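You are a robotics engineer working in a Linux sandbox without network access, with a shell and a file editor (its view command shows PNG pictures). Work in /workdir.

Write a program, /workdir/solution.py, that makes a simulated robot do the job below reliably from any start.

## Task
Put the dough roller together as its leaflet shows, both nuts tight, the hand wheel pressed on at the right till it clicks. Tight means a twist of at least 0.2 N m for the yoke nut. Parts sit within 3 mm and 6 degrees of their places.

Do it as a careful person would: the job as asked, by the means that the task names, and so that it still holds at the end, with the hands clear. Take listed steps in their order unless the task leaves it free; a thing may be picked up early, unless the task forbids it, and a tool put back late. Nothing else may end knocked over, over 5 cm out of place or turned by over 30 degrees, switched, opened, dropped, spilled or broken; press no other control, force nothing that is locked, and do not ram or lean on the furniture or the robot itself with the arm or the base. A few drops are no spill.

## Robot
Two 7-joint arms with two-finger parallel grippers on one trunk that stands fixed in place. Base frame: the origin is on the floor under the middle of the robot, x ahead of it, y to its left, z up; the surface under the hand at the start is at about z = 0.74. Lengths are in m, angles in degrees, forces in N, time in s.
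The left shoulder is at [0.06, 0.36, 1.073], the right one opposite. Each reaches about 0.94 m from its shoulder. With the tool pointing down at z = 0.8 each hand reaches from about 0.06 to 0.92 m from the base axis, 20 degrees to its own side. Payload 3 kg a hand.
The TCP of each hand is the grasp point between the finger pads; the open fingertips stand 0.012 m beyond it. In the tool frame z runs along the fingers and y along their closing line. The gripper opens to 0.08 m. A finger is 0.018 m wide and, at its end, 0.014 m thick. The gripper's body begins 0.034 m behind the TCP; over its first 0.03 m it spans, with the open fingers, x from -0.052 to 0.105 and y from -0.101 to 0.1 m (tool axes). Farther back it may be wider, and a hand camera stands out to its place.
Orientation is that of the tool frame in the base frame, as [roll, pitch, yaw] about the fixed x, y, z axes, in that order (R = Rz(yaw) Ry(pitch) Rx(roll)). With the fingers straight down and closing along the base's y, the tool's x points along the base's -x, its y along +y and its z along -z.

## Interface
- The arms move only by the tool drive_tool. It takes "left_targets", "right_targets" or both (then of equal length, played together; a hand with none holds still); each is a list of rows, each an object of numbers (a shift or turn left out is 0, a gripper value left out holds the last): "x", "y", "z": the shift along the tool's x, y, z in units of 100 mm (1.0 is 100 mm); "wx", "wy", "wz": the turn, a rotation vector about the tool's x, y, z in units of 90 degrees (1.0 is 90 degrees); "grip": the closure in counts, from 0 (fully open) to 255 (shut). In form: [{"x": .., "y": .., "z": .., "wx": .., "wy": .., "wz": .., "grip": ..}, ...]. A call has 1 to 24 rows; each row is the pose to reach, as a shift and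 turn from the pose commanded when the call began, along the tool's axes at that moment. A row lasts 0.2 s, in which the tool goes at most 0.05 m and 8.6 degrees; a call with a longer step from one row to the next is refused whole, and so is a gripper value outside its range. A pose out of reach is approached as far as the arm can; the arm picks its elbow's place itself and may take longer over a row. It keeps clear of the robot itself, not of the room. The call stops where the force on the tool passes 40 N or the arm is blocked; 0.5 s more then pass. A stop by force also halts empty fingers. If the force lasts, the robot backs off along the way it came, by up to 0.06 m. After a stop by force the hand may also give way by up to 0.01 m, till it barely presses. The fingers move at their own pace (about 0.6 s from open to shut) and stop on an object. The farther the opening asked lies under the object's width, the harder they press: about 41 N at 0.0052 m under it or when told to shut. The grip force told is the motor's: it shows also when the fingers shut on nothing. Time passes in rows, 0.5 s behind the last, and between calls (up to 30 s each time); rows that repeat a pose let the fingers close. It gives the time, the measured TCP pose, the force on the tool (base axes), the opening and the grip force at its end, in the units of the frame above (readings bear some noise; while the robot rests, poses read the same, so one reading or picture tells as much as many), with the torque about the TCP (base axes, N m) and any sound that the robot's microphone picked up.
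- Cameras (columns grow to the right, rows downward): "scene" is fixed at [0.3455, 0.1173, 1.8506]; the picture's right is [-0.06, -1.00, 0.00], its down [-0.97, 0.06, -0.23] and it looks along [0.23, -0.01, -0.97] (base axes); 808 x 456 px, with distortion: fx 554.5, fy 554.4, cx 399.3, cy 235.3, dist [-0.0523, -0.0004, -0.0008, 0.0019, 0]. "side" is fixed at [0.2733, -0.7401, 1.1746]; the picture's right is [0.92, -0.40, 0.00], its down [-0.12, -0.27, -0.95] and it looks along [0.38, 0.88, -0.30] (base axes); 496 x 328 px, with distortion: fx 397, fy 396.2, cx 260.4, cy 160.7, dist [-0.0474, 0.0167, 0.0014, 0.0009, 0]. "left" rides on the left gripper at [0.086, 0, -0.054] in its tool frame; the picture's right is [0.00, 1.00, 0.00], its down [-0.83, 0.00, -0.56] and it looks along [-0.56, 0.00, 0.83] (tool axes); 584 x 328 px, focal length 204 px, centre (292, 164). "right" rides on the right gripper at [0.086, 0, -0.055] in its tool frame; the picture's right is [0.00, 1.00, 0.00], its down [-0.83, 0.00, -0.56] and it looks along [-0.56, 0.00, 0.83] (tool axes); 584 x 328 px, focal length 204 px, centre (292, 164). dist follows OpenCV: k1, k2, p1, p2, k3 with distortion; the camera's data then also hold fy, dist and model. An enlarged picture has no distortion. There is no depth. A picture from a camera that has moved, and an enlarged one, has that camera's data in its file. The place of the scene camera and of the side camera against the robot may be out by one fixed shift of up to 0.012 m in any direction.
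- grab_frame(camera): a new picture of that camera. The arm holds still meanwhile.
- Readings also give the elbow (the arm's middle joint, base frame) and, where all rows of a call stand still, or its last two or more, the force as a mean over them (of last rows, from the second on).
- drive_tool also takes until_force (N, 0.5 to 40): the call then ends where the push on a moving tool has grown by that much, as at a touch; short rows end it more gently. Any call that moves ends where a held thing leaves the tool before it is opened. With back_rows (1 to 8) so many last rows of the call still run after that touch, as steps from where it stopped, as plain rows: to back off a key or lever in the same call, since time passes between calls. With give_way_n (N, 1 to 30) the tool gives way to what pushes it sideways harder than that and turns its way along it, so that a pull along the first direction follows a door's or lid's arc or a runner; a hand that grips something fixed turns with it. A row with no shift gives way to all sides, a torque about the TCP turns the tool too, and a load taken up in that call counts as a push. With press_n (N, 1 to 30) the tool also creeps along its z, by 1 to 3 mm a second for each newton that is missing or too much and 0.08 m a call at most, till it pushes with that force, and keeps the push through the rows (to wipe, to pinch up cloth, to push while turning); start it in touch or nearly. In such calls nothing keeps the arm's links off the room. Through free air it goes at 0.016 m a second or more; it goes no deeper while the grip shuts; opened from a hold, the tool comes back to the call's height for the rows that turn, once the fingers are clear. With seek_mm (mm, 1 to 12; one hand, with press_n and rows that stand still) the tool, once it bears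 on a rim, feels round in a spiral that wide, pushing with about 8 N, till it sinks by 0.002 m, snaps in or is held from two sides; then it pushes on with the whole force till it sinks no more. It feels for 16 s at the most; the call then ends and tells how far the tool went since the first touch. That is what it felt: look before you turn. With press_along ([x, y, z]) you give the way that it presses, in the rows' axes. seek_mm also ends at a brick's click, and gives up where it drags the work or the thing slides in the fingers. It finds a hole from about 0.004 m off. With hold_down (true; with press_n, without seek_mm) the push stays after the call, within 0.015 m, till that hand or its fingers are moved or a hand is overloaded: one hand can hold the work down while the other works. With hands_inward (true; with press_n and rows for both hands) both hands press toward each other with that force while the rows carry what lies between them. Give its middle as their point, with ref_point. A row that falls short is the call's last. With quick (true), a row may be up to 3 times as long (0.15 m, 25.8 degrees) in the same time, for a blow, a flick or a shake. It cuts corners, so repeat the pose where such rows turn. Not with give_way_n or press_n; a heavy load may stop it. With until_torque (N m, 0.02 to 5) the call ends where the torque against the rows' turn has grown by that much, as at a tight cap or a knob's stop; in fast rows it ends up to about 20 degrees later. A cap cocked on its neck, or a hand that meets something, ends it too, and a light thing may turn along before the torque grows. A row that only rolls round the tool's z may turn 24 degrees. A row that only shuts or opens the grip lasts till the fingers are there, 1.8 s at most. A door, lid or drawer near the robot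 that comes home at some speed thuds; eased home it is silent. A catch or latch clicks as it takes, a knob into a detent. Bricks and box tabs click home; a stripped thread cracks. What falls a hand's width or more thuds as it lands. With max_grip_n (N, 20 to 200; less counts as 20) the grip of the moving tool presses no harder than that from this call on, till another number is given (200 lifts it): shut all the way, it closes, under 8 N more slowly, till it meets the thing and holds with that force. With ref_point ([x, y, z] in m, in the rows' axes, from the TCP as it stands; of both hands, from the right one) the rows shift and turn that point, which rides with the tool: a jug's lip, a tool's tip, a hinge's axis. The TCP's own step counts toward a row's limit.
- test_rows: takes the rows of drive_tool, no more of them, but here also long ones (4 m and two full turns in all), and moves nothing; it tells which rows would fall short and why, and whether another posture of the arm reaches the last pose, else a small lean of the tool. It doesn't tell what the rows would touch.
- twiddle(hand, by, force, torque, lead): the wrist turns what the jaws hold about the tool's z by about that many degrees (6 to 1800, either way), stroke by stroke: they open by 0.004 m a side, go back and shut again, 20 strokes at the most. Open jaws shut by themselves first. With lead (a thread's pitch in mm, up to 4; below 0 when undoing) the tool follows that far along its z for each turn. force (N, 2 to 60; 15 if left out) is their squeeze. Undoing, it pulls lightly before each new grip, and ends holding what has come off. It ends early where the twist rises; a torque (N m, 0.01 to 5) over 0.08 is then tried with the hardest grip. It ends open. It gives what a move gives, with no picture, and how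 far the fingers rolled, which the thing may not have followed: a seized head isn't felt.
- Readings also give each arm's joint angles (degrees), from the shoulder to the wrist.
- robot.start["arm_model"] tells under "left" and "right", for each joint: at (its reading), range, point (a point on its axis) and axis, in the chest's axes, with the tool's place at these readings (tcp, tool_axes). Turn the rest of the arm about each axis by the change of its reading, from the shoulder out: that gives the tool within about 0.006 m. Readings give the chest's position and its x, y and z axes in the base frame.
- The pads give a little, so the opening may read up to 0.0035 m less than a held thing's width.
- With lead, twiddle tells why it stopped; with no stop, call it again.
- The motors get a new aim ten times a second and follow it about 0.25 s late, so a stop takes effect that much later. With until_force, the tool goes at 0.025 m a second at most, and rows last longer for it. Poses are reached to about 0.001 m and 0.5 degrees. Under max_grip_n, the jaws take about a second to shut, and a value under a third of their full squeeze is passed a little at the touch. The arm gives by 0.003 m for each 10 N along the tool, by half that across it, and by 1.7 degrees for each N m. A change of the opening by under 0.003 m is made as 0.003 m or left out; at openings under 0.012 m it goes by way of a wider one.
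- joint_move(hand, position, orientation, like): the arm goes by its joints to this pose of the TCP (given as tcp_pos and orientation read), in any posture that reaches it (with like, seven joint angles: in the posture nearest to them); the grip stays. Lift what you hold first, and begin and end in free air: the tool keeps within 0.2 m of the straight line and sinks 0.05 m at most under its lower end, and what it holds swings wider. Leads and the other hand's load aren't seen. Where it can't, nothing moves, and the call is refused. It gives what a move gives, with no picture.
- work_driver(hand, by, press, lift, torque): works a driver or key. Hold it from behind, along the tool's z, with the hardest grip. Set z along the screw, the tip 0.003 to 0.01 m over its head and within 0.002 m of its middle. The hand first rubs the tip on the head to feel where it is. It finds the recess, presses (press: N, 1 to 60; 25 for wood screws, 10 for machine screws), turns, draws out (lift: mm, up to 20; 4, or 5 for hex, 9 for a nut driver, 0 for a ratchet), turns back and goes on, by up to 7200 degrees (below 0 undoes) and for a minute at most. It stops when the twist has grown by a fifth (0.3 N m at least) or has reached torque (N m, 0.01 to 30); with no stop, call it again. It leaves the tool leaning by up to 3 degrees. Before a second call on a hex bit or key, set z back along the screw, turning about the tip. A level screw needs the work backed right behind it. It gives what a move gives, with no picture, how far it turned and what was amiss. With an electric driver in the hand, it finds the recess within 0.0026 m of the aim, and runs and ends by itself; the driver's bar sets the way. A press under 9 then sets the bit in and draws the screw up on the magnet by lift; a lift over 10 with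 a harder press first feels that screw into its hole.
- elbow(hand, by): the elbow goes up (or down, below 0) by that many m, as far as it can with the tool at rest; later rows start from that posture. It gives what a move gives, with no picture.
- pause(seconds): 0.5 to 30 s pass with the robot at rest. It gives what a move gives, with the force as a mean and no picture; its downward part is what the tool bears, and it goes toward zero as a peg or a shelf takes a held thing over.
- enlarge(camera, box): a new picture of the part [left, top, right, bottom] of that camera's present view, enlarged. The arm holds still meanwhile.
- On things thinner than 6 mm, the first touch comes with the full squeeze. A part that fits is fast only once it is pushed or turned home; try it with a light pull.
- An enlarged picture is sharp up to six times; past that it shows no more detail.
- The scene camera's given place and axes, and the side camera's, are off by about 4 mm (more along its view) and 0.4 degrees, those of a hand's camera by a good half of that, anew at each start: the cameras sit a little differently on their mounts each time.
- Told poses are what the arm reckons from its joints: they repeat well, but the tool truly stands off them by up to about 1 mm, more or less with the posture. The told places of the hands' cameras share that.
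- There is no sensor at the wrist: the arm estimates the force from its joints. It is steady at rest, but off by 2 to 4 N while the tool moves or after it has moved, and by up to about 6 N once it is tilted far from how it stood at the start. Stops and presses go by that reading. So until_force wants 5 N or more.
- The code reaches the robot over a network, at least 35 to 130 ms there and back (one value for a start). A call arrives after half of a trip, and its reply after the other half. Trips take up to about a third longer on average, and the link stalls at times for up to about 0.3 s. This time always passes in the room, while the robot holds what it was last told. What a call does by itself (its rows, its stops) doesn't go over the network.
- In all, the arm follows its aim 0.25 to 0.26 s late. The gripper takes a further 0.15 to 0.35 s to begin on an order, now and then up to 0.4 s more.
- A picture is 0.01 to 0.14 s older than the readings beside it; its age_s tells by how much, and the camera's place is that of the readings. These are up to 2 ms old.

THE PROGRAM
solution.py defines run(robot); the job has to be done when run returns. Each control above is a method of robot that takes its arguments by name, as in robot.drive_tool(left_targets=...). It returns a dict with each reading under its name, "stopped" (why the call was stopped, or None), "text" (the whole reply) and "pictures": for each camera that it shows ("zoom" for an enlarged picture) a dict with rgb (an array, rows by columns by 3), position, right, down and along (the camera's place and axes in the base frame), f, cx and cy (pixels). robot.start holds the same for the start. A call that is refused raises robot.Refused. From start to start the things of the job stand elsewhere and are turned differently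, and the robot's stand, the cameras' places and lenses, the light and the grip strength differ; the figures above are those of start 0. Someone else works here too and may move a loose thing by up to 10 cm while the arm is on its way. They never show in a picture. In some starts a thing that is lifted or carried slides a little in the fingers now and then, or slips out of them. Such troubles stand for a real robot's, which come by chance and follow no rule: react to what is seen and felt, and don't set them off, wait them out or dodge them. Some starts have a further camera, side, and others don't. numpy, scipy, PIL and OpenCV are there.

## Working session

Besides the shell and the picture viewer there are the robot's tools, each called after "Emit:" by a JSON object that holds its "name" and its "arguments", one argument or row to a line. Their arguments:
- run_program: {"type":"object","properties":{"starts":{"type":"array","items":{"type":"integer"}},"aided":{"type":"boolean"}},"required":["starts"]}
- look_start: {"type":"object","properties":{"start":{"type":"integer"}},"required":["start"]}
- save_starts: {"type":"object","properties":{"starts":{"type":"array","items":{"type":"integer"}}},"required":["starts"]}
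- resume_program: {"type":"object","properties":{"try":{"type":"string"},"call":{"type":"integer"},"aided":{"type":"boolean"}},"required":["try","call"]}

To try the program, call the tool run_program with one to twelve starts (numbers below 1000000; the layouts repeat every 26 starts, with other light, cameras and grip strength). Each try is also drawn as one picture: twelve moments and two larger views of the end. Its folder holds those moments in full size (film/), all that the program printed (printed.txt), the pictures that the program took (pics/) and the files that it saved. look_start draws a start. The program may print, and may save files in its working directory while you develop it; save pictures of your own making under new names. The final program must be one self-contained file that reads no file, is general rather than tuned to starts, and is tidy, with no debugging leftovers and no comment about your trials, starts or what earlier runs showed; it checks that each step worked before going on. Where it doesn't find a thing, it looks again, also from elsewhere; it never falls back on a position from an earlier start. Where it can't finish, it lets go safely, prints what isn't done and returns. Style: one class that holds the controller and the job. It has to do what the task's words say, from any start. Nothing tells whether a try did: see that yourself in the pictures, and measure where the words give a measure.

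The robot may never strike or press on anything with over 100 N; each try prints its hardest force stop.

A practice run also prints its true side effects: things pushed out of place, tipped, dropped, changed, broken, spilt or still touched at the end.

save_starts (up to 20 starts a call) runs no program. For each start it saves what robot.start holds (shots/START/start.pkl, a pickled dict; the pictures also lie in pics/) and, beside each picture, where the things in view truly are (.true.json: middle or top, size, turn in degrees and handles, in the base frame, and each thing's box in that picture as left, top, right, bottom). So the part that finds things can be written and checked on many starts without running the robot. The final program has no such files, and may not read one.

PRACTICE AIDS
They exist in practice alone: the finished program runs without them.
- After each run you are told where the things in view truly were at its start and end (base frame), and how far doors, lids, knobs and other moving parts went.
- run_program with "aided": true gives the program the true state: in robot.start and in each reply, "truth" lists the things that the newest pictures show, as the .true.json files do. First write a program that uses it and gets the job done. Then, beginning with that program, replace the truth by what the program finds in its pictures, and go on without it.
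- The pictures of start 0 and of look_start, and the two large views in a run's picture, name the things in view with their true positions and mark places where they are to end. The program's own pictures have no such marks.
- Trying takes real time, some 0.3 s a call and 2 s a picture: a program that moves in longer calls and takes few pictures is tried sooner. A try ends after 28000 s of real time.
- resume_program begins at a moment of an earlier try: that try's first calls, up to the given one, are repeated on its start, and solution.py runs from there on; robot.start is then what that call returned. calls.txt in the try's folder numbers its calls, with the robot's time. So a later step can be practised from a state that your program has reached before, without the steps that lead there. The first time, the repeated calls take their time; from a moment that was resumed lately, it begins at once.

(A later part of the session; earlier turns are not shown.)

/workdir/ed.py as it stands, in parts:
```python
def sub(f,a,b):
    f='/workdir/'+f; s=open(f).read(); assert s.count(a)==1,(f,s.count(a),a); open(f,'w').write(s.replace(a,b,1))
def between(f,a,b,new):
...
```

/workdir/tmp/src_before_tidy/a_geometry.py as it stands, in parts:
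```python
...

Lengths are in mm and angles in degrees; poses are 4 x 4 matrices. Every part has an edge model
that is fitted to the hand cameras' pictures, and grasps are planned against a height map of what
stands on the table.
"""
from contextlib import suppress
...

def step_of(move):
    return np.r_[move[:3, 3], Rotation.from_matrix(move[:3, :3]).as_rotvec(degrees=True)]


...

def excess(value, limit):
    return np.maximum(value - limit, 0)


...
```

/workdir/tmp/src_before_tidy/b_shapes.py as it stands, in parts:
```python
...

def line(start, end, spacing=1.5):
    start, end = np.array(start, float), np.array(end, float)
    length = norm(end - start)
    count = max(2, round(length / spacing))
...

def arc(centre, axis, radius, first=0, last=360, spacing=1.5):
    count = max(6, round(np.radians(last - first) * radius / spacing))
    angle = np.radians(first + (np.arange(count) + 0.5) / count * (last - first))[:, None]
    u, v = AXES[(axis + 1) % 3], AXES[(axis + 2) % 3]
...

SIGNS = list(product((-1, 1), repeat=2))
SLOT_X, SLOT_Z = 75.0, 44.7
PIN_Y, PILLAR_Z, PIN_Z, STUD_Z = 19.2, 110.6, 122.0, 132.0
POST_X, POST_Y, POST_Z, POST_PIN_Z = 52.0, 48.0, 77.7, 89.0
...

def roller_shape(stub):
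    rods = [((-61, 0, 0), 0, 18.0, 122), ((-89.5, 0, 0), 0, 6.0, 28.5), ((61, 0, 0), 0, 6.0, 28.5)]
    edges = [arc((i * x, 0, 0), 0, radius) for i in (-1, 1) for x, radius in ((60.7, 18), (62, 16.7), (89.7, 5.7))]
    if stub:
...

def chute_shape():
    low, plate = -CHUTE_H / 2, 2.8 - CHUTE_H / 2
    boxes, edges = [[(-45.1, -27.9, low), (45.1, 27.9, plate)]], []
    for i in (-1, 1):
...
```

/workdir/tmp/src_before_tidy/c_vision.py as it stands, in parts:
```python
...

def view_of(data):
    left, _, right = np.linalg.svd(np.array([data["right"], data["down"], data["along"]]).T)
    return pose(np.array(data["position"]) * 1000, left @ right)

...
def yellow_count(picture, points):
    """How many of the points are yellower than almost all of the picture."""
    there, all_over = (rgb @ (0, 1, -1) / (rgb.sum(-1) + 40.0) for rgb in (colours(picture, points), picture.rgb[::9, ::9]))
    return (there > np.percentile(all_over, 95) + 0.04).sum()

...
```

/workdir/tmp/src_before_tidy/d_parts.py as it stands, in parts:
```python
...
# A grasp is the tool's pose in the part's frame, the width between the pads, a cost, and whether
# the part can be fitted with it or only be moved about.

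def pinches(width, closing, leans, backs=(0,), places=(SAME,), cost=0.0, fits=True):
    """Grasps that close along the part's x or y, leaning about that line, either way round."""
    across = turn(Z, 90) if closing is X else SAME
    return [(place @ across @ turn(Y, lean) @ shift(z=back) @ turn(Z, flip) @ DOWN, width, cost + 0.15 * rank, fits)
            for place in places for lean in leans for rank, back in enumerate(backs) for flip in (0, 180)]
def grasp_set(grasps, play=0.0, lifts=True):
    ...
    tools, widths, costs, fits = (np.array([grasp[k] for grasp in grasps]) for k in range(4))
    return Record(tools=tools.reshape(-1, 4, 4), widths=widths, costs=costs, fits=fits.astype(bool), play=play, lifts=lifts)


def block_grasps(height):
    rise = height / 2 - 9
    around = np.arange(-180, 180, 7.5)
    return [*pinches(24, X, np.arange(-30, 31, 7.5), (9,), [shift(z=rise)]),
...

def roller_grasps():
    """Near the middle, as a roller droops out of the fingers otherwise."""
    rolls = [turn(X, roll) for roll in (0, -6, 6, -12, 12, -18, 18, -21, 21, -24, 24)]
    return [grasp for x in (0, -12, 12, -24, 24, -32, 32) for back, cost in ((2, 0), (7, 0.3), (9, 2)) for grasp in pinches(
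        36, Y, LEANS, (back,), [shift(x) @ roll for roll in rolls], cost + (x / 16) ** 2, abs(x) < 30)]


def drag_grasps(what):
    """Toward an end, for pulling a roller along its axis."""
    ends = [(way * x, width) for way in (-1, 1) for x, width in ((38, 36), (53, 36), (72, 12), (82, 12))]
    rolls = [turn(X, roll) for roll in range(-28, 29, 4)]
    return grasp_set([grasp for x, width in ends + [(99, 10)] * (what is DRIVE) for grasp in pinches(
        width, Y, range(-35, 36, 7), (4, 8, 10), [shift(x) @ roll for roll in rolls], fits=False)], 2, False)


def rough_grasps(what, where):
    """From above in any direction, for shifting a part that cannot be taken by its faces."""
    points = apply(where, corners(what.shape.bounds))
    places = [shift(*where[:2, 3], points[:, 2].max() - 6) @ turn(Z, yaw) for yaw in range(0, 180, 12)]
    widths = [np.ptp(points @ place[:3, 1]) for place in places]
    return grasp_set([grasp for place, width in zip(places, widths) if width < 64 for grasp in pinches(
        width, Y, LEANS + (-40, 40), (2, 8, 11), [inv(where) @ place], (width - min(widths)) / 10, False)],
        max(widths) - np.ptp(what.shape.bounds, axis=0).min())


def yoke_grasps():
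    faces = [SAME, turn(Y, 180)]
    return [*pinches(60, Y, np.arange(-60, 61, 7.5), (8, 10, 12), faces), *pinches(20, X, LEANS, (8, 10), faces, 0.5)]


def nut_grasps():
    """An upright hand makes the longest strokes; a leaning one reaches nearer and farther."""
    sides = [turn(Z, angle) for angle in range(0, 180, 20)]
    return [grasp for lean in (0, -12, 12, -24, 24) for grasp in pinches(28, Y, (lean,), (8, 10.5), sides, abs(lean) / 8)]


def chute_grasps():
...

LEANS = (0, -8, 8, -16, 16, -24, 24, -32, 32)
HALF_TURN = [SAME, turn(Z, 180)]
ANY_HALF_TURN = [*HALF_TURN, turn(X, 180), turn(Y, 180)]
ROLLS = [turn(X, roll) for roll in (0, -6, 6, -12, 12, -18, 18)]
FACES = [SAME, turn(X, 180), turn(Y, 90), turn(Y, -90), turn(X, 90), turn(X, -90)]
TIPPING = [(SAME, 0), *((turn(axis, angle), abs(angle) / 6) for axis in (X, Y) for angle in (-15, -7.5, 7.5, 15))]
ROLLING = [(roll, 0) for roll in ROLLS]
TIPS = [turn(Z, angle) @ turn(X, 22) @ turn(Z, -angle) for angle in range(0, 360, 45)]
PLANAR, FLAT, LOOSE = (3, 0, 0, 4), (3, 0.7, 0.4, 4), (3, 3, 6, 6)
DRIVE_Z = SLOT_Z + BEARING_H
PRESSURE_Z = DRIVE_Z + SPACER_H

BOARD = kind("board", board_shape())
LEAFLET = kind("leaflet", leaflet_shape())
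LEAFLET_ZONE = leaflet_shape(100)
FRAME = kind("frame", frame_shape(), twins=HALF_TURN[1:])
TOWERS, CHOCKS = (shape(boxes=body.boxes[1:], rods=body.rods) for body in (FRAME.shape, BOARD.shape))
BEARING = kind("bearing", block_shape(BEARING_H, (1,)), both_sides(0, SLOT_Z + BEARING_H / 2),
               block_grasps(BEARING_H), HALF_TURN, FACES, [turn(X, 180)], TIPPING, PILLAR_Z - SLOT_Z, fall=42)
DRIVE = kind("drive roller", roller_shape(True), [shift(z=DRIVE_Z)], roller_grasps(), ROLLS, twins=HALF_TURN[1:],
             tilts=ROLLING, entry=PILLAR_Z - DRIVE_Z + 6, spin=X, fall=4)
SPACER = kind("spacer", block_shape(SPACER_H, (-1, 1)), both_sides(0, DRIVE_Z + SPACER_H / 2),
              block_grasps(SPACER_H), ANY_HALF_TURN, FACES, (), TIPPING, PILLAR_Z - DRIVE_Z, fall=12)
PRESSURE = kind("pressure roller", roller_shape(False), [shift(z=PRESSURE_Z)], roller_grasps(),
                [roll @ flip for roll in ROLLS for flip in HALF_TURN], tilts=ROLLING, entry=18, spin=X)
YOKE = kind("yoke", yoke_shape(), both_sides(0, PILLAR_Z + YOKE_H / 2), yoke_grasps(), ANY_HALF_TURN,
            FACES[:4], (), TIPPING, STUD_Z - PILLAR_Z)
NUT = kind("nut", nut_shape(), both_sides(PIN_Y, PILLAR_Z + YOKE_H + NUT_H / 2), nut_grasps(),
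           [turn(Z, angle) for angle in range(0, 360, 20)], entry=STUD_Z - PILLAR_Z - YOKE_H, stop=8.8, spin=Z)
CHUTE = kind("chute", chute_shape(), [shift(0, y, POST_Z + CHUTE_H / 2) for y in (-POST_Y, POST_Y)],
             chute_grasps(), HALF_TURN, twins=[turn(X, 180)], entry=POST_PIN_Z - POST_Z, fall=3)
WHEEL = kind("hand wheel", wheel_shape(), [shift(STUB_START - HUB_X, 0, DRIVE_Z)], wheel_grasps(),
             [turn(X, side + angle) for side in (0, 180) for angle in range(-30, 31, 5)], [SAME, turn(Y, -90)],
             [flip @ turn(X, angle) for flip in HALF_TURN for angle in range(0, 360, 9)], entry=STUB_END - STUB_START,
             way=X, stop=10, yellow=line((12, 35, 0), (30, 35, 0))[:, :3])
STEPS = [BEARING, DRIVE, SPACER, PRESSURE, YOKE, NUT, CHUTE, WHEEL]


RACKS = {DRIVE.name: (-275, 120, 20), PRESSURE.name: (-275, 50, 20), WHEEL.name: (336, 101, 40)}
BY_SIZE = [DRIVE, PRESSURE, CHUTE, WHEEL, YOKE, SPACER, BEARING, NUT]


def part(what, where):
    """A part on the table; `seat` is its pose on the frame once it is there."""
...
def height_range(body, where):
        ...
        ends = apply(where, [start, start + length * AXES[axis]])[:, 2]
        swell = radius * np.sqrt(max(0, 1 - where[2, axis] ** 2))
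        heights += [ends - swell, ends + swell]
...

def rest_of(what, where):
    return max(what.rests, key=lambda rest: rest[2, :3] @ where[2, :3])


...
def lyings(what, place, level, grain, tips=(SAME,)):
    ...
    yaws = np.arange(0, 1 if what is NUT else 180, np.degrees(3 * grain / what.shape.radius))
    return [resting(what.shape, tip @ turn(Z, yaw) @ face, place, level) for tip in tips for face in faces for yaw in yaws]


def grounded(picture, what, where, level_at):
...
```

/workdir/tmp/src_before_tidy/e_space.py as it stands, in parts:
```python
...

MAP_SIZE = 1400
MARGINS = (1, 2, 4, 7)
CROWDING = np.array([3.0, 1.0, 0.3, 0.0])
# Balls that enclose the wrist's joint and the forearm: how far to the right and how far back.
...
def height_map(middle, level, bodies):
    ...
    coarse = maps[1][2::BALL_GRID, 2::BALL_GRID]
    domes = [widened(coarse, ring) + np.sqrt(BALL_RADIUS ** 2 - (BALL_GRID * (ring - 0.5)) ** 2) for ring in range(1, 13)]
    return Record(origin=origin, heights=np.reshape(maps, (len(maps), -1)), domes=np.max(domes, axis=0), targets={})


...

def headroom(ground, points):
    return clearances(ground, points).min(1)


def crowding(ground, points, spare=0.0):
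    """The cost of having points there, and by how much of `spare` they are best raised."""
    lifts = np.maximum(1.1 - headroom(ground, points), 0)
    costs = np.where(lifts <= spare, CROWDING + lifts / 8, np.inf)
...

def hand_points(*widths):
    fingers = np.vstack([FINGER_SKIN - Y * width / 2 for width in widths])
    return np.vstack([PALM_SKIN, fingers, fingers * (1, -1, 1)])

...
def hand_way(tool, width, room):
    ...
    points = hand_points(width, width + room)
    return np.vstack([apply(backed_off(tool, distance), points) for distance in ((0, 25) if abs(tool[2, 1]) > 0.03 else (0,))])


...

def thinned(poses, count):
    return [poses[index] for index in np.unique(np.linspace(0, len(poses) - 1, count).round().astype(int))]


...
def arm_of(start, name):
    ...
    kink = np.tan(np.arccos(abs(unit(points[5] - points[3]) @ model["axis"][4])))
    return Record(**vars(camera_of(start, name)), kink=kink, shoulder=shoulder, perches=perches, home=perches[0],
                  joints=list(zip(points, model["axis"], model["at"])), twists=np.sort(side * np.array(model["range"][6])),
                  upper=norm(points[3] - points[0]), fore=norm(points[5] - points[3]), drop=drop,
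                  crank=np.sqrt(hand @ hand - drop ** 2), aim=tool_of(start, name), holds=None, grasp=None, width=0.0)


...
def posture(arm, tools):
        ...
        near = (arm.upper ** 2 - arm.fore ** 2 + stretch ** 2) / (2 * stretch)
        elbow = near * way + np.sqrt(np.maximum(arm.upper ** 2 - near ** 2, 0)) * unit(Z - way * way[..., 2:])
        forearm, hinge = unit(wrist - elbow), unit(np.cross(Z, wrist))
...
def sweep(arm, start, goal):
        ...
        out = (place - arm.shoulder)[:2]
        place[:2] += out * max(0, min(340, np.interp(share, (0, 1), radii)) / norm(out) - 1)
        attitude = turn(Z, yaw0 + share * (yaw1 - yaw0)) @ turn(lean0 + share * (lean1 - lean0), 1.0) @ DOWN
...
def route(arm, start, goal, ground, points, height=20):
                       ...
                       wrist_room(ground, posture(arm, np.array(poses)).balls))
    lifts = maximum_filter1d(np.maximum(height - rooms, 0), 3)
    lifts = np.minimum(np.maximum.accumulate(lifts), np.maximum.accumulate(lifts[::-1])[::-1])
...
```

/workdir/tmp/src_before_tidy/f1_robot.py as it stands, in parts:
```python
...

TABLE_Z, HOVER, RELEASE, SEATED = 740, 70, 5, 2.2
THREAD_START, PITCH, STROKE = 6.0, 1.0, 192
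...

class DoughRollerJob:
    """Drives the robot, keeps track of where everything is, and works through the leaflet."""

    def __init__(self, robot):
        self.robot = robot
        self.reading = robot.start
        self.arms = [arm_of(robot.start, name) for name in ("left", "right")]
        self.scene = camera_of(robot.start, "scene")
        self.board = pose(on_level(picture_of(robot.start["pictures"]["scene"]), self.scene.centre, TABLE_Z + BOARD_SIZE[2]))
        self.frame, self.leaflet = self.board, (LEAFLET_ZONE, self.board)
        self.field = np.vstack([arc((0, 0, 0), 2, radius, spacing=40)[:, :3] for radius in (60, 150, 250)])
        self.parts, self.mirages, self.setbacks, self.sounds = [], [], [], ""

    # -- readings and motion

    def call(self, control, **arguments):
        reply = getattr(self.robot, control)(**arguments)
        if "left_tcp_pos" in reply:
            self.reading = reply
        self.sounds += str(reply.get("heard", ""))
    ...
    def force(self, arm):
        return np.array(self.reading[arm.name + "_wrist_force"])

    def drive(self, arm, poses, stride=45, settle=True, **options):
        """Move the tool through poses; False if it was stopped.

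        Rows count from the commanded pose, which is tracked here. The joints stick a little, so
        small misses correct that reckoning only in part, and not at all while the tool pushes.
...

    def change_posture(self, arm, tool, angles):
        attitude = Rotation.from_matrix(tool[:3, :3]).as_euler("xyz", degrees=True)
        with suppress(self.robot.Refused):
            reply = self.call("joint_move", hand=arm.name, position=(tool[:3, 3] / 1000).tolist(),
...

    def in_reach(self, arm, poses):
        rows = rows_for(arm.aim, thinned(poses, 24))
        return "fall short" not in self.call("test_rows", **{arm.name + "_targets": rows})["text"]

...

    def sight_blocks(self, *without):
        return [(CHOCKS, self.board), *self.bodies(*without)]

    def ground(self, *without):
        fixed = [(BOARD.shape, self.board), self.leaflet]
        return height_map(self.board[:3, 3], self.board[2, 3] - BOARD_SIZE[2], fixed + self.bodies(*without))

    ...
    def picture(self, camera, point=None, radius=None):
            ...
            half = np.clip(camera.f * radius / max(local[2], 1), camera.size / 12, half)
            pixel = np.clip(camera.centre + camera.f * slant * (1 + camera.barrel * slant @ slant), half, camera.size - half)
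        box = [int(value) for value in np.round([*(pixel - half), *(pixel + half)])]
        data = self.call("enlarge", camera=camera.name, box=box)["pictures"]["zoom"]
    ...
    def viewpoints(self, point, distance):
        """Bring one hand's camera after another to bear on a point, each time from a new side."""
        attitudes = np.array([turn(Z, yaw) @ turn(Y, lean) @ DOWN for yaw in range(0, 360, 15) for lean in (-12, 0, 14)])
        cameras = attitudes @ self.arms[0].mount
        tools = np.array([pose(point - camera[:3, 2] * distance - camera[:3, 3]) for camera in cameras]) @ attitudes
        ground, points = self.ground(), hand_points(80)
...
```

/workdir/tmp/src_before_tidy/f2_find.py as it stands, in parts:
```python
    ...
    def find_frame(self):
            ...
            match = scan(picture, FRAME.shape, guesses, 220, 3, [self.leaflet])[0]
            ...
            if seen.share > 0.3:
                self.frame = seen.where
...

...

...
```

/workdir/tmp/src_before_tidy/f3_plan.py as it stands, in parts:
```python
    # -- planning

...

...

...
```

```bash
cd /workdir; cat > tmp/tidy1.py <<'EOF'
import sys; sys.path.insert(0,'/workdir')
from ed import *
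A,B,C,D,E,F1,F2,F3,F4=['src/%s.py'%n for n in 'a_geometry b_shapes c_vision d_parts e_space f1_robot f2_find f3_plan f4_work'.split()]
sub(A,'''Lengths are in mm and angles in degrees; poses are 4 x 4 matrices. Every part has an edge model
that is fitted to the hand cameras' pictures, and grasps are planned against a height map of what
stands on the table.
''','''Every part has an edge model that is fitted to the cameras' pictures. Grasps and routes are planned
against a height map of what stands on the table; a part that lies badly is first laid down anew.
Each part is measured in the hand, fed into its guides by feel, and looked at once it is let go.

Lengths are in mm, angles in degrees and forces in N; poses are 4 x 4 matrices.
''')
sub(A,'''def step_of(move):
''','''def step_of(move):
    """The shift and rotation vector of a pose."""
''')
sub(A,'''def excess(value, limit):
''','''def excess(value, limit):
    """By how much a value is over a limit, if at all."""
''')
sub(B,'''def line(start, end, spacing=1.5):
''','''def line(start, end, spacing=1.5):
    """A straight edge."""
''')
sub(B,'''def arc(centre, axis, radius, first=0, last=360, spacing=1.5):
''','''def arc(centre, axis, radius, first=0, last=360, spacing=1.5):
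    """A round edge about the axis with this number."""
''')
sub(B,'''def roller_shape(stub):
''','''def roller_shape(stub):
    """Axis along x; the drive roller's stub for the wheel is at +x."""
''')
sub(B,'''def chute_shape():
''','''def chute_shape():
    """A thin plate between two blocks with holes."""
''')
sub(B,'''SIGNS = list(product((-1, 1), repeat=2))
SLOT_X''','''SIGNS = list(product((-1, 1), repeat=2))
# The kit's dimensions; _Z is a height over the frame's underside, _H a part's own height.
SLOT_X''')
sub(C,'''    there, all_over = (rgb @ (0, 1, -1) / (rgb.sum(-1) + 40.0) for rgb in (colours(picture, points), picture.rgb[::9, ::9]))
''','''    samples = colours(picture, points), picture.rgb[::9, ::9]
    there, all_over = (rgb @ (0, 1, -1) / (rgb.sum(-1) + 40.0) for rgb in samples)
''')
sub(C,'''def view_of(data):
''','''def view_of(data):
    """A camera's pose: x to the picture's right, y down it, z along the view."""
''')
sub(D,'''# the part can be fitted with it or only be moved about.

def pinches''','''# the part can be fitted with it or only be moved about.

LEANS = (0, -8, 8, -16, 16, -24, 24, -32, 32)


def pinches''')
sub(D,'''LEANS = (0, -8, 8, -16, 16, -24, 24, -32, 32)
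HALF_TURN''','''HALF_TURN''')
sub(D,'''    return Record(tools=tools.reshape(-1, 4, 4), widths=widths, costs=costs, fits=fits.astype(bool), play=play, lifts=lifts)
''','''    return Record(tools=tools.reshape(-1, 4, 4), widths=widths, costs=costs, fits=fits.astype(bool),
                  play=play, lifts=lifts)
''')
sub(D,'''def block_grasps(height):
''','''def block_grasps(height):
    """By the flat faces, best near an end; across the flanges a block can only be moved about."""
''')
between(D,'def roller_grasps():','def yoke_grasps():','''def roller_grasps():
    """Near the middle, as a roller droops out of the fingers otherwise."""
    grasps = []
    for x, (back, cost) in product((0, -12, 12, -24, 24, -32, 32), ((2, 0), (7, 0.3), (9, 2))):
        places = [shift(x) @ turn(X, roll) for roll in (0, -6, 6, -12, 12, -18, 18, -21, 21, -24, 24)]
        grasps += pinches(36, Y, LEANS, (back,), places, cost + (x / 16) ** 2, fits=abs(x) < 30)
    return grasps


def drag_grasps(what):
    """Toward an end, for pulling a roller along its axis."""
    ends = [(way * x, width) for way in (-1, 1) for x, width in ((38, 36), (53, 36), (72, 12), (82, 12))]
    if what is DRIVE:
        ends.append((99, 10))
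    grasps = []
    for x, width in ends:
        places = [shift(x) @ turn(X, roll) for roll in range(-28, 29, 4)]
        grasps += pinches(width, Y, range(-35, 36, 7), (4, 8, 10), places, fits=False)
    return grasp_set(grasps, play=2, lifts=False)


def rough_grasps(what, where):
    """From above in any direction, for shifting a part that cannot be taken by its faces."""
    points = apply(where, corners(what.shape.bounds))
    places = [shift(*where[:2, 3], points[:, 2].max() - 6) @ turn(Z, yaw) for yaw in range(0, 180, 12)]
    widths = [np.ptp(points @ place[:3, 1]) for place in places]
    grasps = []
    for place, width in zip(places, widths):
        if width < 64:
            cost = (width - min(widths)) / 10
            grasps += pinches(width, Y, (*LEANS, -40, 40), (2, 8, 11), [inv(where) @ place], cost, fits=False)
    return grasp_set(grasps, play=max(widths) - np.ptp(what.shape.bounds, axis=0).min())


''')
sub(D,'''    return [grasp for lean in (0, -12, 12, -24, 24) for grasp in pinches(28, Y, (lean,), (8, 10.5), sides, abs(lean) / 8)]
''','''    return [grasp for lean in (0, -12, 12, -24, 24)
            for grasp in pinches(28, Y, (lean,), (8, 10.5), sides, abs(lean) / 8)]
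''')
between(D,'HALF_TURN = [SAME','def part(what, where):','''HALF_TURN = [SAME, turn(Z, 180)]
ANY_HALF_TURN = [*HALF_TURN, turn(X, 180), turn(Y, 180)]
ROLLS = [turn(X, roll) for roll in (0, -6, 6, -12, 12, -18, 18)]
FACES = [SAME, turn(X, 180), turn(Y, 90), turn(Y, -90), turn(X, 90), turn(X, -90)]
TIPPING = [(SAME, 0), *((turn(axis, angle), abs(angle) / 6) for axis in (X, Y) for angle in (-15, -7.5, 7.5, 15))]
ROLLING = [(roll, 0) for roll in ROLLS]
TIPS = [turn(Z, angle) @ turn(X, 22) @ turn(Z, -angle) for angle in range(0, 360, 45)]
# The slack of a fit: shifts across and along the vertical, then turns likewise.
PLANAR, FLAT, LOOSE = (3, 0, 0, 4), (3, 0.7, 0.4, 4), (3, 3, 6, 6)
DRIVE_Z = SLOT_Z + BEARING_H
PRESSURE_Z = DRIVE_Z + SPACER_H

BOARD = kind("board", board_shape())
LEAFLET = kind("leaflet", leaflet_shape())
LEAFLET_ZONE = leaflet_shape(100)
FRAME = kind("frame", frame_shape(), twins=[turn(Z, 180)])
TOWERS, CHOCKS = (shape(boxes=body.boxes[1:], rods=body.rods) for body in (FRAME.shape, BOARD.shape))
BEARING = kind("bearing", block_shape(BEARING_H, (1,)), both_sides(0, SLOT_Z + BEARING_H / 2), block_grasps(BEARING_H),
               alike=HALF_TURN, rests=FACES, twins=[turn(X, 180)], tilts=TIPPING, entry=PILLAR_Z - SLOT_Z, fall=42)
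DRIVE = kind("drive roller", roller_shape(stub=True), [shift(z=DRIVE_Z)], roller_grasps(),
             alike=ROLLS, twins=[turn(Z, 180)], tilts=ROLLING, entry=PILLAR_Z - DRIVE_Z + 6, spin=X, fall=4)
SPACER = kind("spacer", block_shape(SPACER_H, (-1, 1)), both_sides(0, DRIVE_Z + SPACER_H / 2), block_grasps(SPACER_H),
              alike=ANY_HALF_TURN, rests=FACES, tilts=TIPPING, entry=PILLAR_Z - DRIVE_Z, fall=12)
PRESSURE = kind("pressure roller", roller_shape(stub=False), [shift(z=PRESSURE_Z)], roller_grasps(),
                alike=[roll @ flip for roll in ROLLS for flip in HALF_TURN], tilts=ROLLING, entry=18, spin=X)
YOKE = kind("yoke", yoke_shape(), both_sides(0, PILLAR_Z + YOKE_H / 2), yoke_grasps(),
            alike=ANY_HALF_TURN, rests=FACES[:4], tilts=TIPPING, entry=STUD_Z - PILLAR_Z)
NUT = kind("nut", nut_shape(), both_sides(PIN_Y, PILLAR_Z + YOKE_H + NUT_H / 2), nut_grasps(),
           alike=[turn(Z, angle) for angle in range(0, 360, 20)], entry=STUD_Z - PILLAR_Z - YOKE_H, stop=8.8, spin=Z)
CHUTE = kind("chute", chute_shape(), [shift(0, y, POST_Z + CHUTE_H / 2) for y in (-POST_Y, POST_Y)], chute_grasps(),
             alike=HALF_TURN, twins=[turn(X, 180)], entry=POST_PIN_Z - POST_Z, fall=3)
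WHEEL = kind("hand wheel", wheel_shape(), [shift(STUB_START - HUB_X, 0, DRIVE_Z)], wheel_grasps(),
             alike=[turn(X, side + angle) for side in (0, 180) for angle in range(-30, 31, 5)],
             rests=[SAME, turn(Y, -90)],
             twins=[flip @ turn(X, angle) for flip in HALF_TURN for angle in range(0, 360, 9)],
             entry=STUB_END - STUB_START, way=X, stop=10, yellow=line((12, 35, 0), (30, 35, 0))[:, :3])

STEPS = [BEARING, DRIVE, SPACER, PRESSURE, YOKE, NUT, CHUTE, WHEEL]
BY_SIZE = [DRIVE, PRESSURE, CHUTE, WHEEL, YOKE, SPACER, BEARING, NUT]
# Where the board's chocks and cradle hold a part, in the board's own frame.
RACKS = {DRIVE.name: (-275, 120, 20), PRESSURE.name: (-275, 50, 20), WHEEL.name: (336, 101, 40)}


''')
sub(D,'''    return [resting(what.shape, tip @ turn(Z, yaw) @ face, place, level) for tip in tips for face in faces for yaw in yaws]
''','''    return [resting(what.shape, tip @ turn(Z, yaw) @ face, place, level)
            for tip, face, yaw in product(tips, faces, yaws)]
''')
sub(D,'''def rest_of(what, where):
''','''def rest_of(what, where):
    """The way of lying that a pose is nearest to."""
''')
sub(D,'''        swell = radius * np.sqrt(max(0, 1 - where[2, axis] ** 2))''','''        swell = radius * np.sqrt(excess(1, where[2, axis] ** 2))''')
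sub(E,'''MAP_SIZE = 1400
MARGINS''','''MAP_SIZE = 1400
# Margins that may be kept round things, and what it costs to keep no more than each.
MARGINS''')
sub(E,'''    domes = [widened(coarse, ring) + np.sqrt(BALL_RADIUS ** 2 - (BALL_GRID * (ring - 0.5)) ** 2) for ring in range(1, 13)]
    return Record(origin=origin, heights=np.reshape(maps, (len(maps), -1)), domes=np.max(domes, axis=0), targets={})
''','''    domes = np.max([widened(coarse, ring) + np.sqrt(BALL_RADIUS ** 2 - (BALL_GRID * (ring - 0.5)) ** 2)
                    for ring in range(1, 13)], axis=0)
    return Record(origin=origin, heights=np.reshape(maps, (len(maps), -1)), domes=domes, targets={})
''')
sub(E,'''def headroom(ground, points):
''','''def headroom(ground, points):
    """The least clearance of the points, for each margin."""
''')
sub(E,'''    lifts = np.maximum(1.1 - headroom(ground, points), 0)''','''    lifts = excess(1.1, headroom(ground, points))''')
sub(E,'''def hand_points(*widths):
''','''def hand_points(*widths):
    """Points all over the hand in the tool frame, with the fingers at each of these openings."""
''')
sub(E,'''    return np.vstack([apply(backed_off(tool, distance), points) for distance in ((0, 25) if abs(tool[2, 1]) > 0.03 else (0,))])
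''','''    distances = (0, 25) if abs(tool[2, 1]) > 0.03 else (0,)
    return np.vstack([apply(backed_off(tool, distance), points) for distance in distances])
''')
sub(E,'''def thinned(poses, count):
''','''def thinned(poses, count):
    """At most so many of the poses, evenly spread."""
''')
sub(E,'''    return Record(**vars(camera_of(start, name)), kink=kink, shoulder=shoulder, perches=perches, home=perches[0],
                  joints=list(zip(points, model["axis"], model["at"])), twists=np.sort(side * np.array(model["range"][6])),
                  upper=norm(points[3] - points[0]), fore=norm(points[5] - points[3]), drop=drop,
                  crank=np.sqrt(hand @ hand - drop ** 2), aim=tool_of(start, name), holds=None, grasp=None, width=0.0)
''','''    return Record(**vars(camera_of(start, name)), shoulder=shoulder, perches=perches, home=perches[0],
                  upper=norm(points[3] - points[0]), fore=norm(points[5] - points[3]),
                  kink=kink, drop=drop, crank=np.sqrt(hand @ hand - drop ** 2),
                  joints=list(zip(points, model["axis"], model["at"])),
                  twists=np.sort(side * np.array(model["range"][6])),
                  aim=tool_of(start, name), holds=None, grasp=None, width=0.0)
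''')
sub(E,'''np.sqrt(np.maximum(arm.upper ** 2 - near ** 2, 0))''','''np.sqrt(excess(arm.upper ** 2, near ** 2))''')
sub(E,'''out * max(0, min(340, np.interp(share, (0, 1), radii)) / norm(out) - 1)''','''out * excess(min(340, np.interp(share, (0, 1), radii)) / norm(out), 1)''')
sub(E,'''maximum_filter1d(np.maximum(height - rooms, 0), 3)''','''maximum_filter1d(excess(height, rooms), 3)''')

between(F1,'TABLE_Z, HOVER','class DoughRollerJob','''TABLE_Z = 740
HOVER = 70  # how far over a grasp the hand stops to look
RELEASE = 5  # how much wider the fingers open to let go
SEATED = 2.2  # how far from its seat a part may be seen to sit
THREAD_START, PITCH = 6.0, 1.0  # how far over its seat a nut takes the thread, and how far it sinks in a turn
STROKE = 192  # the longest stroke round a nut
SNUG, TIGHT = 0.25, 0.35  # N m that end a stroke: once the nut should be down, and before
# Sideways offsets with which a part is offered to its guides, one after another.
OFFSETS = np.array([(0, 0), (0, 0)] + [(radius * np.cos(angle), radius * np.sin(angle))
                                       for radius, first in ((0.8, 0), (1.4, 45), (1.9, 0))
                                       for angle in np.radians(first + np.array((0, 180, 90, 270)))])


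''')
between(F1,'    def __init__','    # -- readings','''    def __init__(self, robot):
        self.robot = robot
        self.reading = robot.start
        self.arms = [arm_of(robot.start, name) for name in ("left", "right")]
        self.scene = camera_of(robot.start, "scene")
        # Till they are found, board, frame and leaflet are taken to be where the scene camera points.
        overview = picture_of(robot.start["pictures"]["scene"])
        self.board = self.frame = pose(on_level(overview, self.scene.centre, TABLE_Z + BOARD_SIZE[2]))
        self.leaflet = LEAFLET_ZONE, self.board
        self.field = np.vstack([arc((0, 0, 0), 2, radius, spacing=40)[:, :3] for radius in (60, 150, 250)])
        self.parts = []
        self.mirages = []  # places where a part was looked for in vain from close by
        self.setbacks = []  # tool poses at which an arm has failed
        self.sounds = ""

''')
sub(F1,'''    def call(self, control, **arguments):
''','''    def call(self, control, **arguments):
        """Use one of the robot's controls, and keep its readings and what was heard."""
''')
sub(F1,'''    def change_posture(self, arm, tool, angles):
''','''    def change_posture(self, arm, tool, angles):
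        """Go by the joints to a pose, in the posture nearest to these angles, if the robot can."""
''')
sub(F1,'''        return np.array(self.reading[arm.name + "_wrist_force"])

''','''        return np.array(self.reading[arm.name + "_wrist_force"])

    def held_pose(self, arm):
        return self.tool(arm) @ inv(arm.grasp)

''')
sub(F1,'''    def in_reach(self, arm, poses):
''','''    def in_reach(self, arm, poses):
        """Ask the robot whether the arm gets to all these poses in turn."""
''')
sub(F1,'''    def sight_blocks(self, *without):
''','''    def sight_blocks(self, *without):
        """What may hide a part from a camera."""
''')
sub(F1,'''    def ground(self, *without):
''','''    def ground(self, *without):
        """The height map of the table with all that stands on it."""
''')
sub(F1,'''            pixel = np.clip(camera.centre + camera.f * slant * (1 + camera.barrel * slant @ slant), half, camera.size - half)
''','''            pixel = camera.centre + camera.f * slant * (1 + camera.barrel * slant @ slant)
            pixel = np.clip(pixel, half, camera.size - half)
''')
sub(F1,'''        attitudes = np.array([turn(Z, yaw) @ turn(Y, lean) @ DOWN for yaw in range(0, 360, 15) for lean in (-12, 0, 14)])
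''','''        attitudes = np.array([turn(Z, yaw) @ turn(Y, lean) @ DOWN
                              for yaw, lean in product(range(0, 360, 15), (-12, 0, 14))])
''')
sub(F2,'''            seen = likeliest([self.measure_frame(camera, guess) for guess in distinct([match, (0, self.frame)], 2, 15, 4)])
''','''            guesses = distinct([match, (0, self.frame)], 2, 15, 4)
            seen = likeliest([self.measure_frame(camera, guess) for guess in guesses])
''')
sub(F2,'''    def missing(self, what):
''','''    def missing(self, what):
        """How many parts of a kind have still to be found."""
''')

sub(F3,'''    # -- planning

''','''    # -- planning
    # A move is an arm, a part, a grasp with its opening, and the part's goal: a seat, or else a spot on the board.

''')
sub(F3,'''            suited = (lowest(target.poses[0] @ grasps.tools) > self.board[2, 3] + 1) & (grasps.fits | (target.seat is None))
''','''            above_board = lowest(target.poses[0] @ grasps.tools) > self.board[2, 3] + 1
            suited = above_board & (grasps.fits | (target.seat is None))
''')
sub(F3,'''                table.append(np.c_[total[spots, columns], np.tile((number, side), (len(spots), 1)), spots, usable[columns]])
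''','''                labels = np.tile((number, side), (len(spots), 1))
                table.append(np.c_[total[spots, columns], labels, spots, usable[columns]])
''')
sub(F3,'''        def surcharge(row):
''','''        def surcharge(row):
            """The cost of a tight fit for the hand, and of a glancing view of the seat."""
''')
sub(F3,'''max(0, (goal @ grasp @ arm.mount)[2, 2] + 0.7) * 12''','''excess((goal @ grasp @ arm.mount)[2, 2], -0.7) * 12''')
sub(F3,'''    def seat_targets(self, what):
''','''    def seat_targets(self, what):
        """The free seats for a kind of part, with every turn in which it fits there."""
''')
between(F3,'    def board_targets','    def parking_targets','''    def board_targets(self, what, rest, ground, avoid=0, berth=0):
        """Free spots on the board, `berth` away from `avoid`, at a cost for how the part goes on from there."""
        spots = apply(self.board, [(x, y, 0) for x in range(-340, 341, 40) for y in range(-135, 136, 30)])
        spots, yaws = [spot for spot in spots if norm(spot - avoid) > berth], range(0, 360, 30)
        disc = np.vstack([arc((0, 0, 0), 2, share, spacing=0.1)[:, :3] for share in np.linspace(0.1, 1, 10)])
        clutter = [excess(-30, clearances(ground, spot + disc * 110)[-1]).mean() / 10 for spot in spots]
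        places = np.array([pose(spot) @ turn(Z, yaw) for spot, yaw in product(spots, yaws)])
        flat = resting(what.shape, rest, (0, 0), 0)
        footprint = apply(flat, skin([what.shape.bounds + [[-8], [8]]], 9)) * (1, 1, 0)
        free = np.array([abs(clearances(ground, apply(place, footprint))).max() < 2 for place in places])
        if not free.any():
            return []
        lying = places[free] @ flat
        seatings = self.placings(what, what.grasps, self.seat_targets(what), np.tile(what.grasps.costs, (2, 1)), ground)
        easiest = {(move.arm.name, move.index): move for move in reversed(list(islice(seatings, 150)))}
        onward = [15 + misturn(what, rest) / 6 + norm(lying[:, :3, 3] - self.frame[:3, 3], axis=1) / 200]
        onward += [move.cost + strain(move.arm, lying @ move.grasp, ground)
                   for move in easiest.values() if lowest(flat @ move.grasp) > 1]
        costs = np.min(onward, axis=0) + np.repeat(clutter, len(yaws))[free]
        return [Record(poses=places[free] @ resting(what.shape, tilt @ rest, (0, 0), 0), costs=costs + cost, seat=None)
                for tilt, cost in what.tilts]

''')
between(F3,'    def relay_targets','    def seat_moves','''    def relay_targets(self, what, rests, ground):
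        """Where a part can be laid down in between; worked out once for each height map."""
        targets = []
        for rest in [SAME] if what is WHEEL else rests:
            key = what.name, rest.tobytes()
            if key not in ground.targets:
                ground.targets[key] = (self.parking_targets(ground) if what is WHEEL
                                       else self.board_targets(what, rest, ground))
            targets += ground.targets[key]
        return targets

    def effort(self, item, ground):
        """How hard it is to get a part to its seat in one move or in two, else how far off it lies."""
        what = item.kind
        for move in self.moves(item, what.grasps, self.seat_targets(what), ground, 1):
            return move.cost
        targets = self.relay_targets(what, better_rests(item) or what.rests[:1], ground)
        for move in self.moves(item, what.grasps, targets, ground, 1):
            return 25 + move.cost
        return 25 + min(norm(item.where[:3, 3] - arm.shoulder) for arm in self.arms) / 3

    def shifts(self, item, without, ground):
        """Yield lists of moves: turning a part up, laying it elsewhere, and at last dragging or taking it anyhow."""
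        what, same = item.kind, [rest_of(item.kind, item.where)]
        for rests in filter(None, (better_rests(item), same)):
            yield self.moves(item, what.grasps, self.relay_targets(what, rests, ground), ground, 6)
        if what.spin is X:
            grasps = drag_grasps(what)
            yield [move for target in self.drag_targets(item, without)
                   for move in self.moves(item, grasps, [target], ground, 2)]
        else:
            yield self.moves(item, rough_grasps(what, item.where), self.relay_targets(what, same, ground), ground, 6)

    def relay_moves(self, item, without=()):
        """Yield moves that leave a part better placed, the surer kinds of move first."""
        what, ground = item.kind, self.ground(item, *without)
        effort = self.effort(item, ground)
        for moves in self.shifts(item, without, ground):
            for move in moves:
                move.onward = self.effort(part(what, settled(what, move.goal, self.board[2, 3])), ground)
            moves = [move for move in moves if move.onward < effort - 3]
            yield from sorted(moves, key=lambda move: move.cost + move.onward / 2)

''')
sub(F3,'''self.board_targets(other.kind, [rest_of(other.kind, other.where)], ground, place, berth)''','''self.board_targets(other.kind, rest_of(other.kind, other.where), ground, place, berth)''')
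between(F3,'        again = move.seat is not None','        changes = next','''        again = move.seat is not None and attempt < (3 if what is WHEEL else 1)
        seats, spots = self.seat_targets(what) if again else [], self.relay_targets(what, what.rests, ground)
        for spot in spots:
            spot.poses = shift(z=2) @ spot.poses
        moves = chain(*(islice(self.placings(what, grasps, targets, costs, ground), 300) for targets in (seats, spots)))
''')

sub(F4,'''        seen = clearly_better(best_twin([picture], seen, slack, others), recognise(picture, what, item.where, self.level_at, others))
        if unmoved or convincing(picture, seen):
            item.where = seen.where
        return item.where is seen.where
''','''        seen = clearly_better(best_twin([picture], seen, slack, others),
                              recognise(picture, what, item.where, self.level_at, others))
        if not (unmoved or convincing(picture, seen)):
            return False
        item.where = seen.where
        return True
''')
sub(F4,'''        for item in self.loose():
            for arm in islice(self.viewpoints(item.where[:3, 3], 250), item.kind is what):
''','''        for item in [item for item in self.loose() if item.kind is what]:
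            for arm in islice(self.viewpoints(item.where[:3, 3], 250), 1):
''')
sub(F4,'''                arm.holds, arm.grasp, arm.width = item, inv(item.where) @ self.tool(arm), self.width(arm)
                arm.grasp = move.grasp @ pose((inv(move.grasp) @ arm.grasp)[:3, 3] * (1, 0, 1))
''','''                miss = (inv(tool) @ self.tool(arm))[:3, 3]
                arm.holds, arm.grasp, arm.width = item, move.grasp @ pose(miss * (1, 0, 1)), self.width(arm)
''')
sub(F4,'''    def let_go(self, arm, opened=False):
''','''    def let_go(self, arm, opened=False):
        """Open the fingers a little, unless they are open, and raise the hand."""
''')
sub(F4,'''settled(item.kind, self.tool(arm) @ inv(arm.grasp), self.board[2, 3])''','''settled(item.kind, self.held_pose(arm), self.board[2, 3])''')
sub(F4,'''        held, axes = tool @ inv(arm.grasp), tool[:3, [2, 0, 1]]''','''        held, axes = self.held_pose(arm), tool[:3, [2, 0, 1]]''')
sub(F4,'''        close = self.holding(arm) and self.sight_held(arm)
        held = arm.holds and (arm.holds.kind.shape, self.tool(arm) @ inv(arm.grasp))
        return bool(close) and self.follow_frame([close, self.picture(arm)], [*self.bodies()[1:], held])
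''','''        close = self.sight_held(arm) if self.holding(arm) else None
        if close is None:
            return False
        held = arm.holds.kind.shape, self.held_pose(arm)
        return self.follow_frame([close, self.picture(arm)], [*self.bodies()[1:], held])
''')
between(F4,'    def insert(self, move):','    def centre_nut','''    def insert(self, move):
        """Line the held part up with its guides and slide it in as far as it goes lightly."""
        arm, what = move.arm, move.item.kind
        clear = excess(STUD_Z + 8, height_range(what.shape, move.seat)[0])
        above = shift(z=clear) @ self.on_way(move, 28 if what is WHEEL else 0)
        if not (self.travel(arm, above @ arm.grasp) and self.sight(arm)):
            return False
        depth, jams = move.lift or -1.0, 0
        for offset in OFFSETS @ (Y, np.cross(what.way, Y)):
            if self.feel(arm, self.on_way(move, what.entry + 6) @ arm.grasp, 5) > 3 or not self.sight(arm):
                break
            self.drive(arm, [self.on_way(move, what.entry + 3, offset) @ arm.grasp])
            left = self.feel(arm, self.on_way(move, max(depth, what.entry - 7), offset) @ arm.grasp, 2)
            if left < 3 and depth < what.entry - 7:
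                self.feel(arm, self.on_way(move, depth, offset) @ arm.grasp, 3)
            short = gap(self.frame @ move.seat, self.held_pose(arm))[0]
            entered = short < max(depth + 3, what.stop) and self.holding(arm)
            if entered and (what is not NUT or self.start_thread(move)):
                return True
            self.drive(arm, [pose(self.frame[:3, :3] @ what.way * (what.entry + 6 - short)) @ self.tool(arm)], 10)
            jams += short < what.entry - 14
            if jams > 2:
                break
        return False

''')
s=open('/workdir/'+F4).read().replace('self.nut_pose(','self.held_pose('); open('/workdir/'+F4,'w').write(s)
sub(F4,'until_torque=0.25 if overdue else 0.35','until_torque=SNUG if overdue else TIGHT')
sub(F4,'''out = max(0, apply(inv(self.frame @ WHEEL.seats[0]), item.where[:3, 3])[0])''','''out = excess(apply(inv(self.frame @ WHEEL.seats[0]), item.where[:3, 3])[0], 0)''')
sub(F4,'''        arm, tool = move.arm, move.item.where @ move.grasp
        tight = self.travel(arm, backed_off(tool, HOVER), move.opening) and self.feel(arm, tool, 5) < 3 and self.screw(move)
''','''        """Take hold of a nut that is on its stud but not yet tight, and go on with it."""
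        arm, tool = move.arm, move.item.where @ move.grasp
        there = self.travel(arm, backed_off(tool, HOVER), move.opening) and self.feel(arm, tool, 5) < 3
        tight = there and self.screw(move)
''')
sub(F4,'''        fast = self.screw(move) if what is NUT else self.press(arm, 20) if what is WHEEL else True
        self.let_go(arm, what is NUT)
''','''        fast = True
        if what is NUT:
            fast = self.screw(move)
        elif what is WHEEL:
            fast = self.press(arm, 20)
        self.let_go(arm, opened=what is NUT)
''')
sub(F4,'''    def to_do(self, what):
''','''    def to_do(self, what):
        """How many parts of a kind have still to be fitted."""
''')
sub(F4,'''    def run(self):
        try:''','''    def run(self):
        """Find everything, fit the parts in the leaflet's order, and end with the hands clear."""
        try:''')
sub(F4,'''            print(f"Stopped: {trouble}. Not fitted:", ", ".join(f"{self.to_do(what)} x {what.name}" for what in filter(self.to_do, STEPS)))
''','''            undone = ", ".join(f"{self.to_do(what)} x {what.name}" for what in filter(self.to_do, STEPS))
            print(f"Stopped: {trouble}. Not fitted: {undone}.")
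''')
EOF
python3 tmp/tidy1.py && python3 lint.py; export OMP_NUM_THREADS=1; (timeout 400 python3 t2.py 0 1 2 3 4 5 6 > tmp/new_t2_a.txt 2>&1 &) ; timeout 400 python3 t2.py 7 8 9 10 11 12 > tmp/new_t2_b.txt 2>&1; sleep 12; diff <(cat tmp/base_t2_*.txt | cut -d' ' -f1,3-) <(cat tmp/new_t2_*.txt | cut -d' ' -f1,3-) && echo same
```

```text
unused ['__init__']
no doc: ['__init__']
2054 lines
same
```

```bash
cd /workdir; ./build.sh; wc -l solution.py; grep -n "log(\|pickle\|open(" solution.py; python3 -c "import solution" && echo ok
```

```text
2054 solution.py
ok
```

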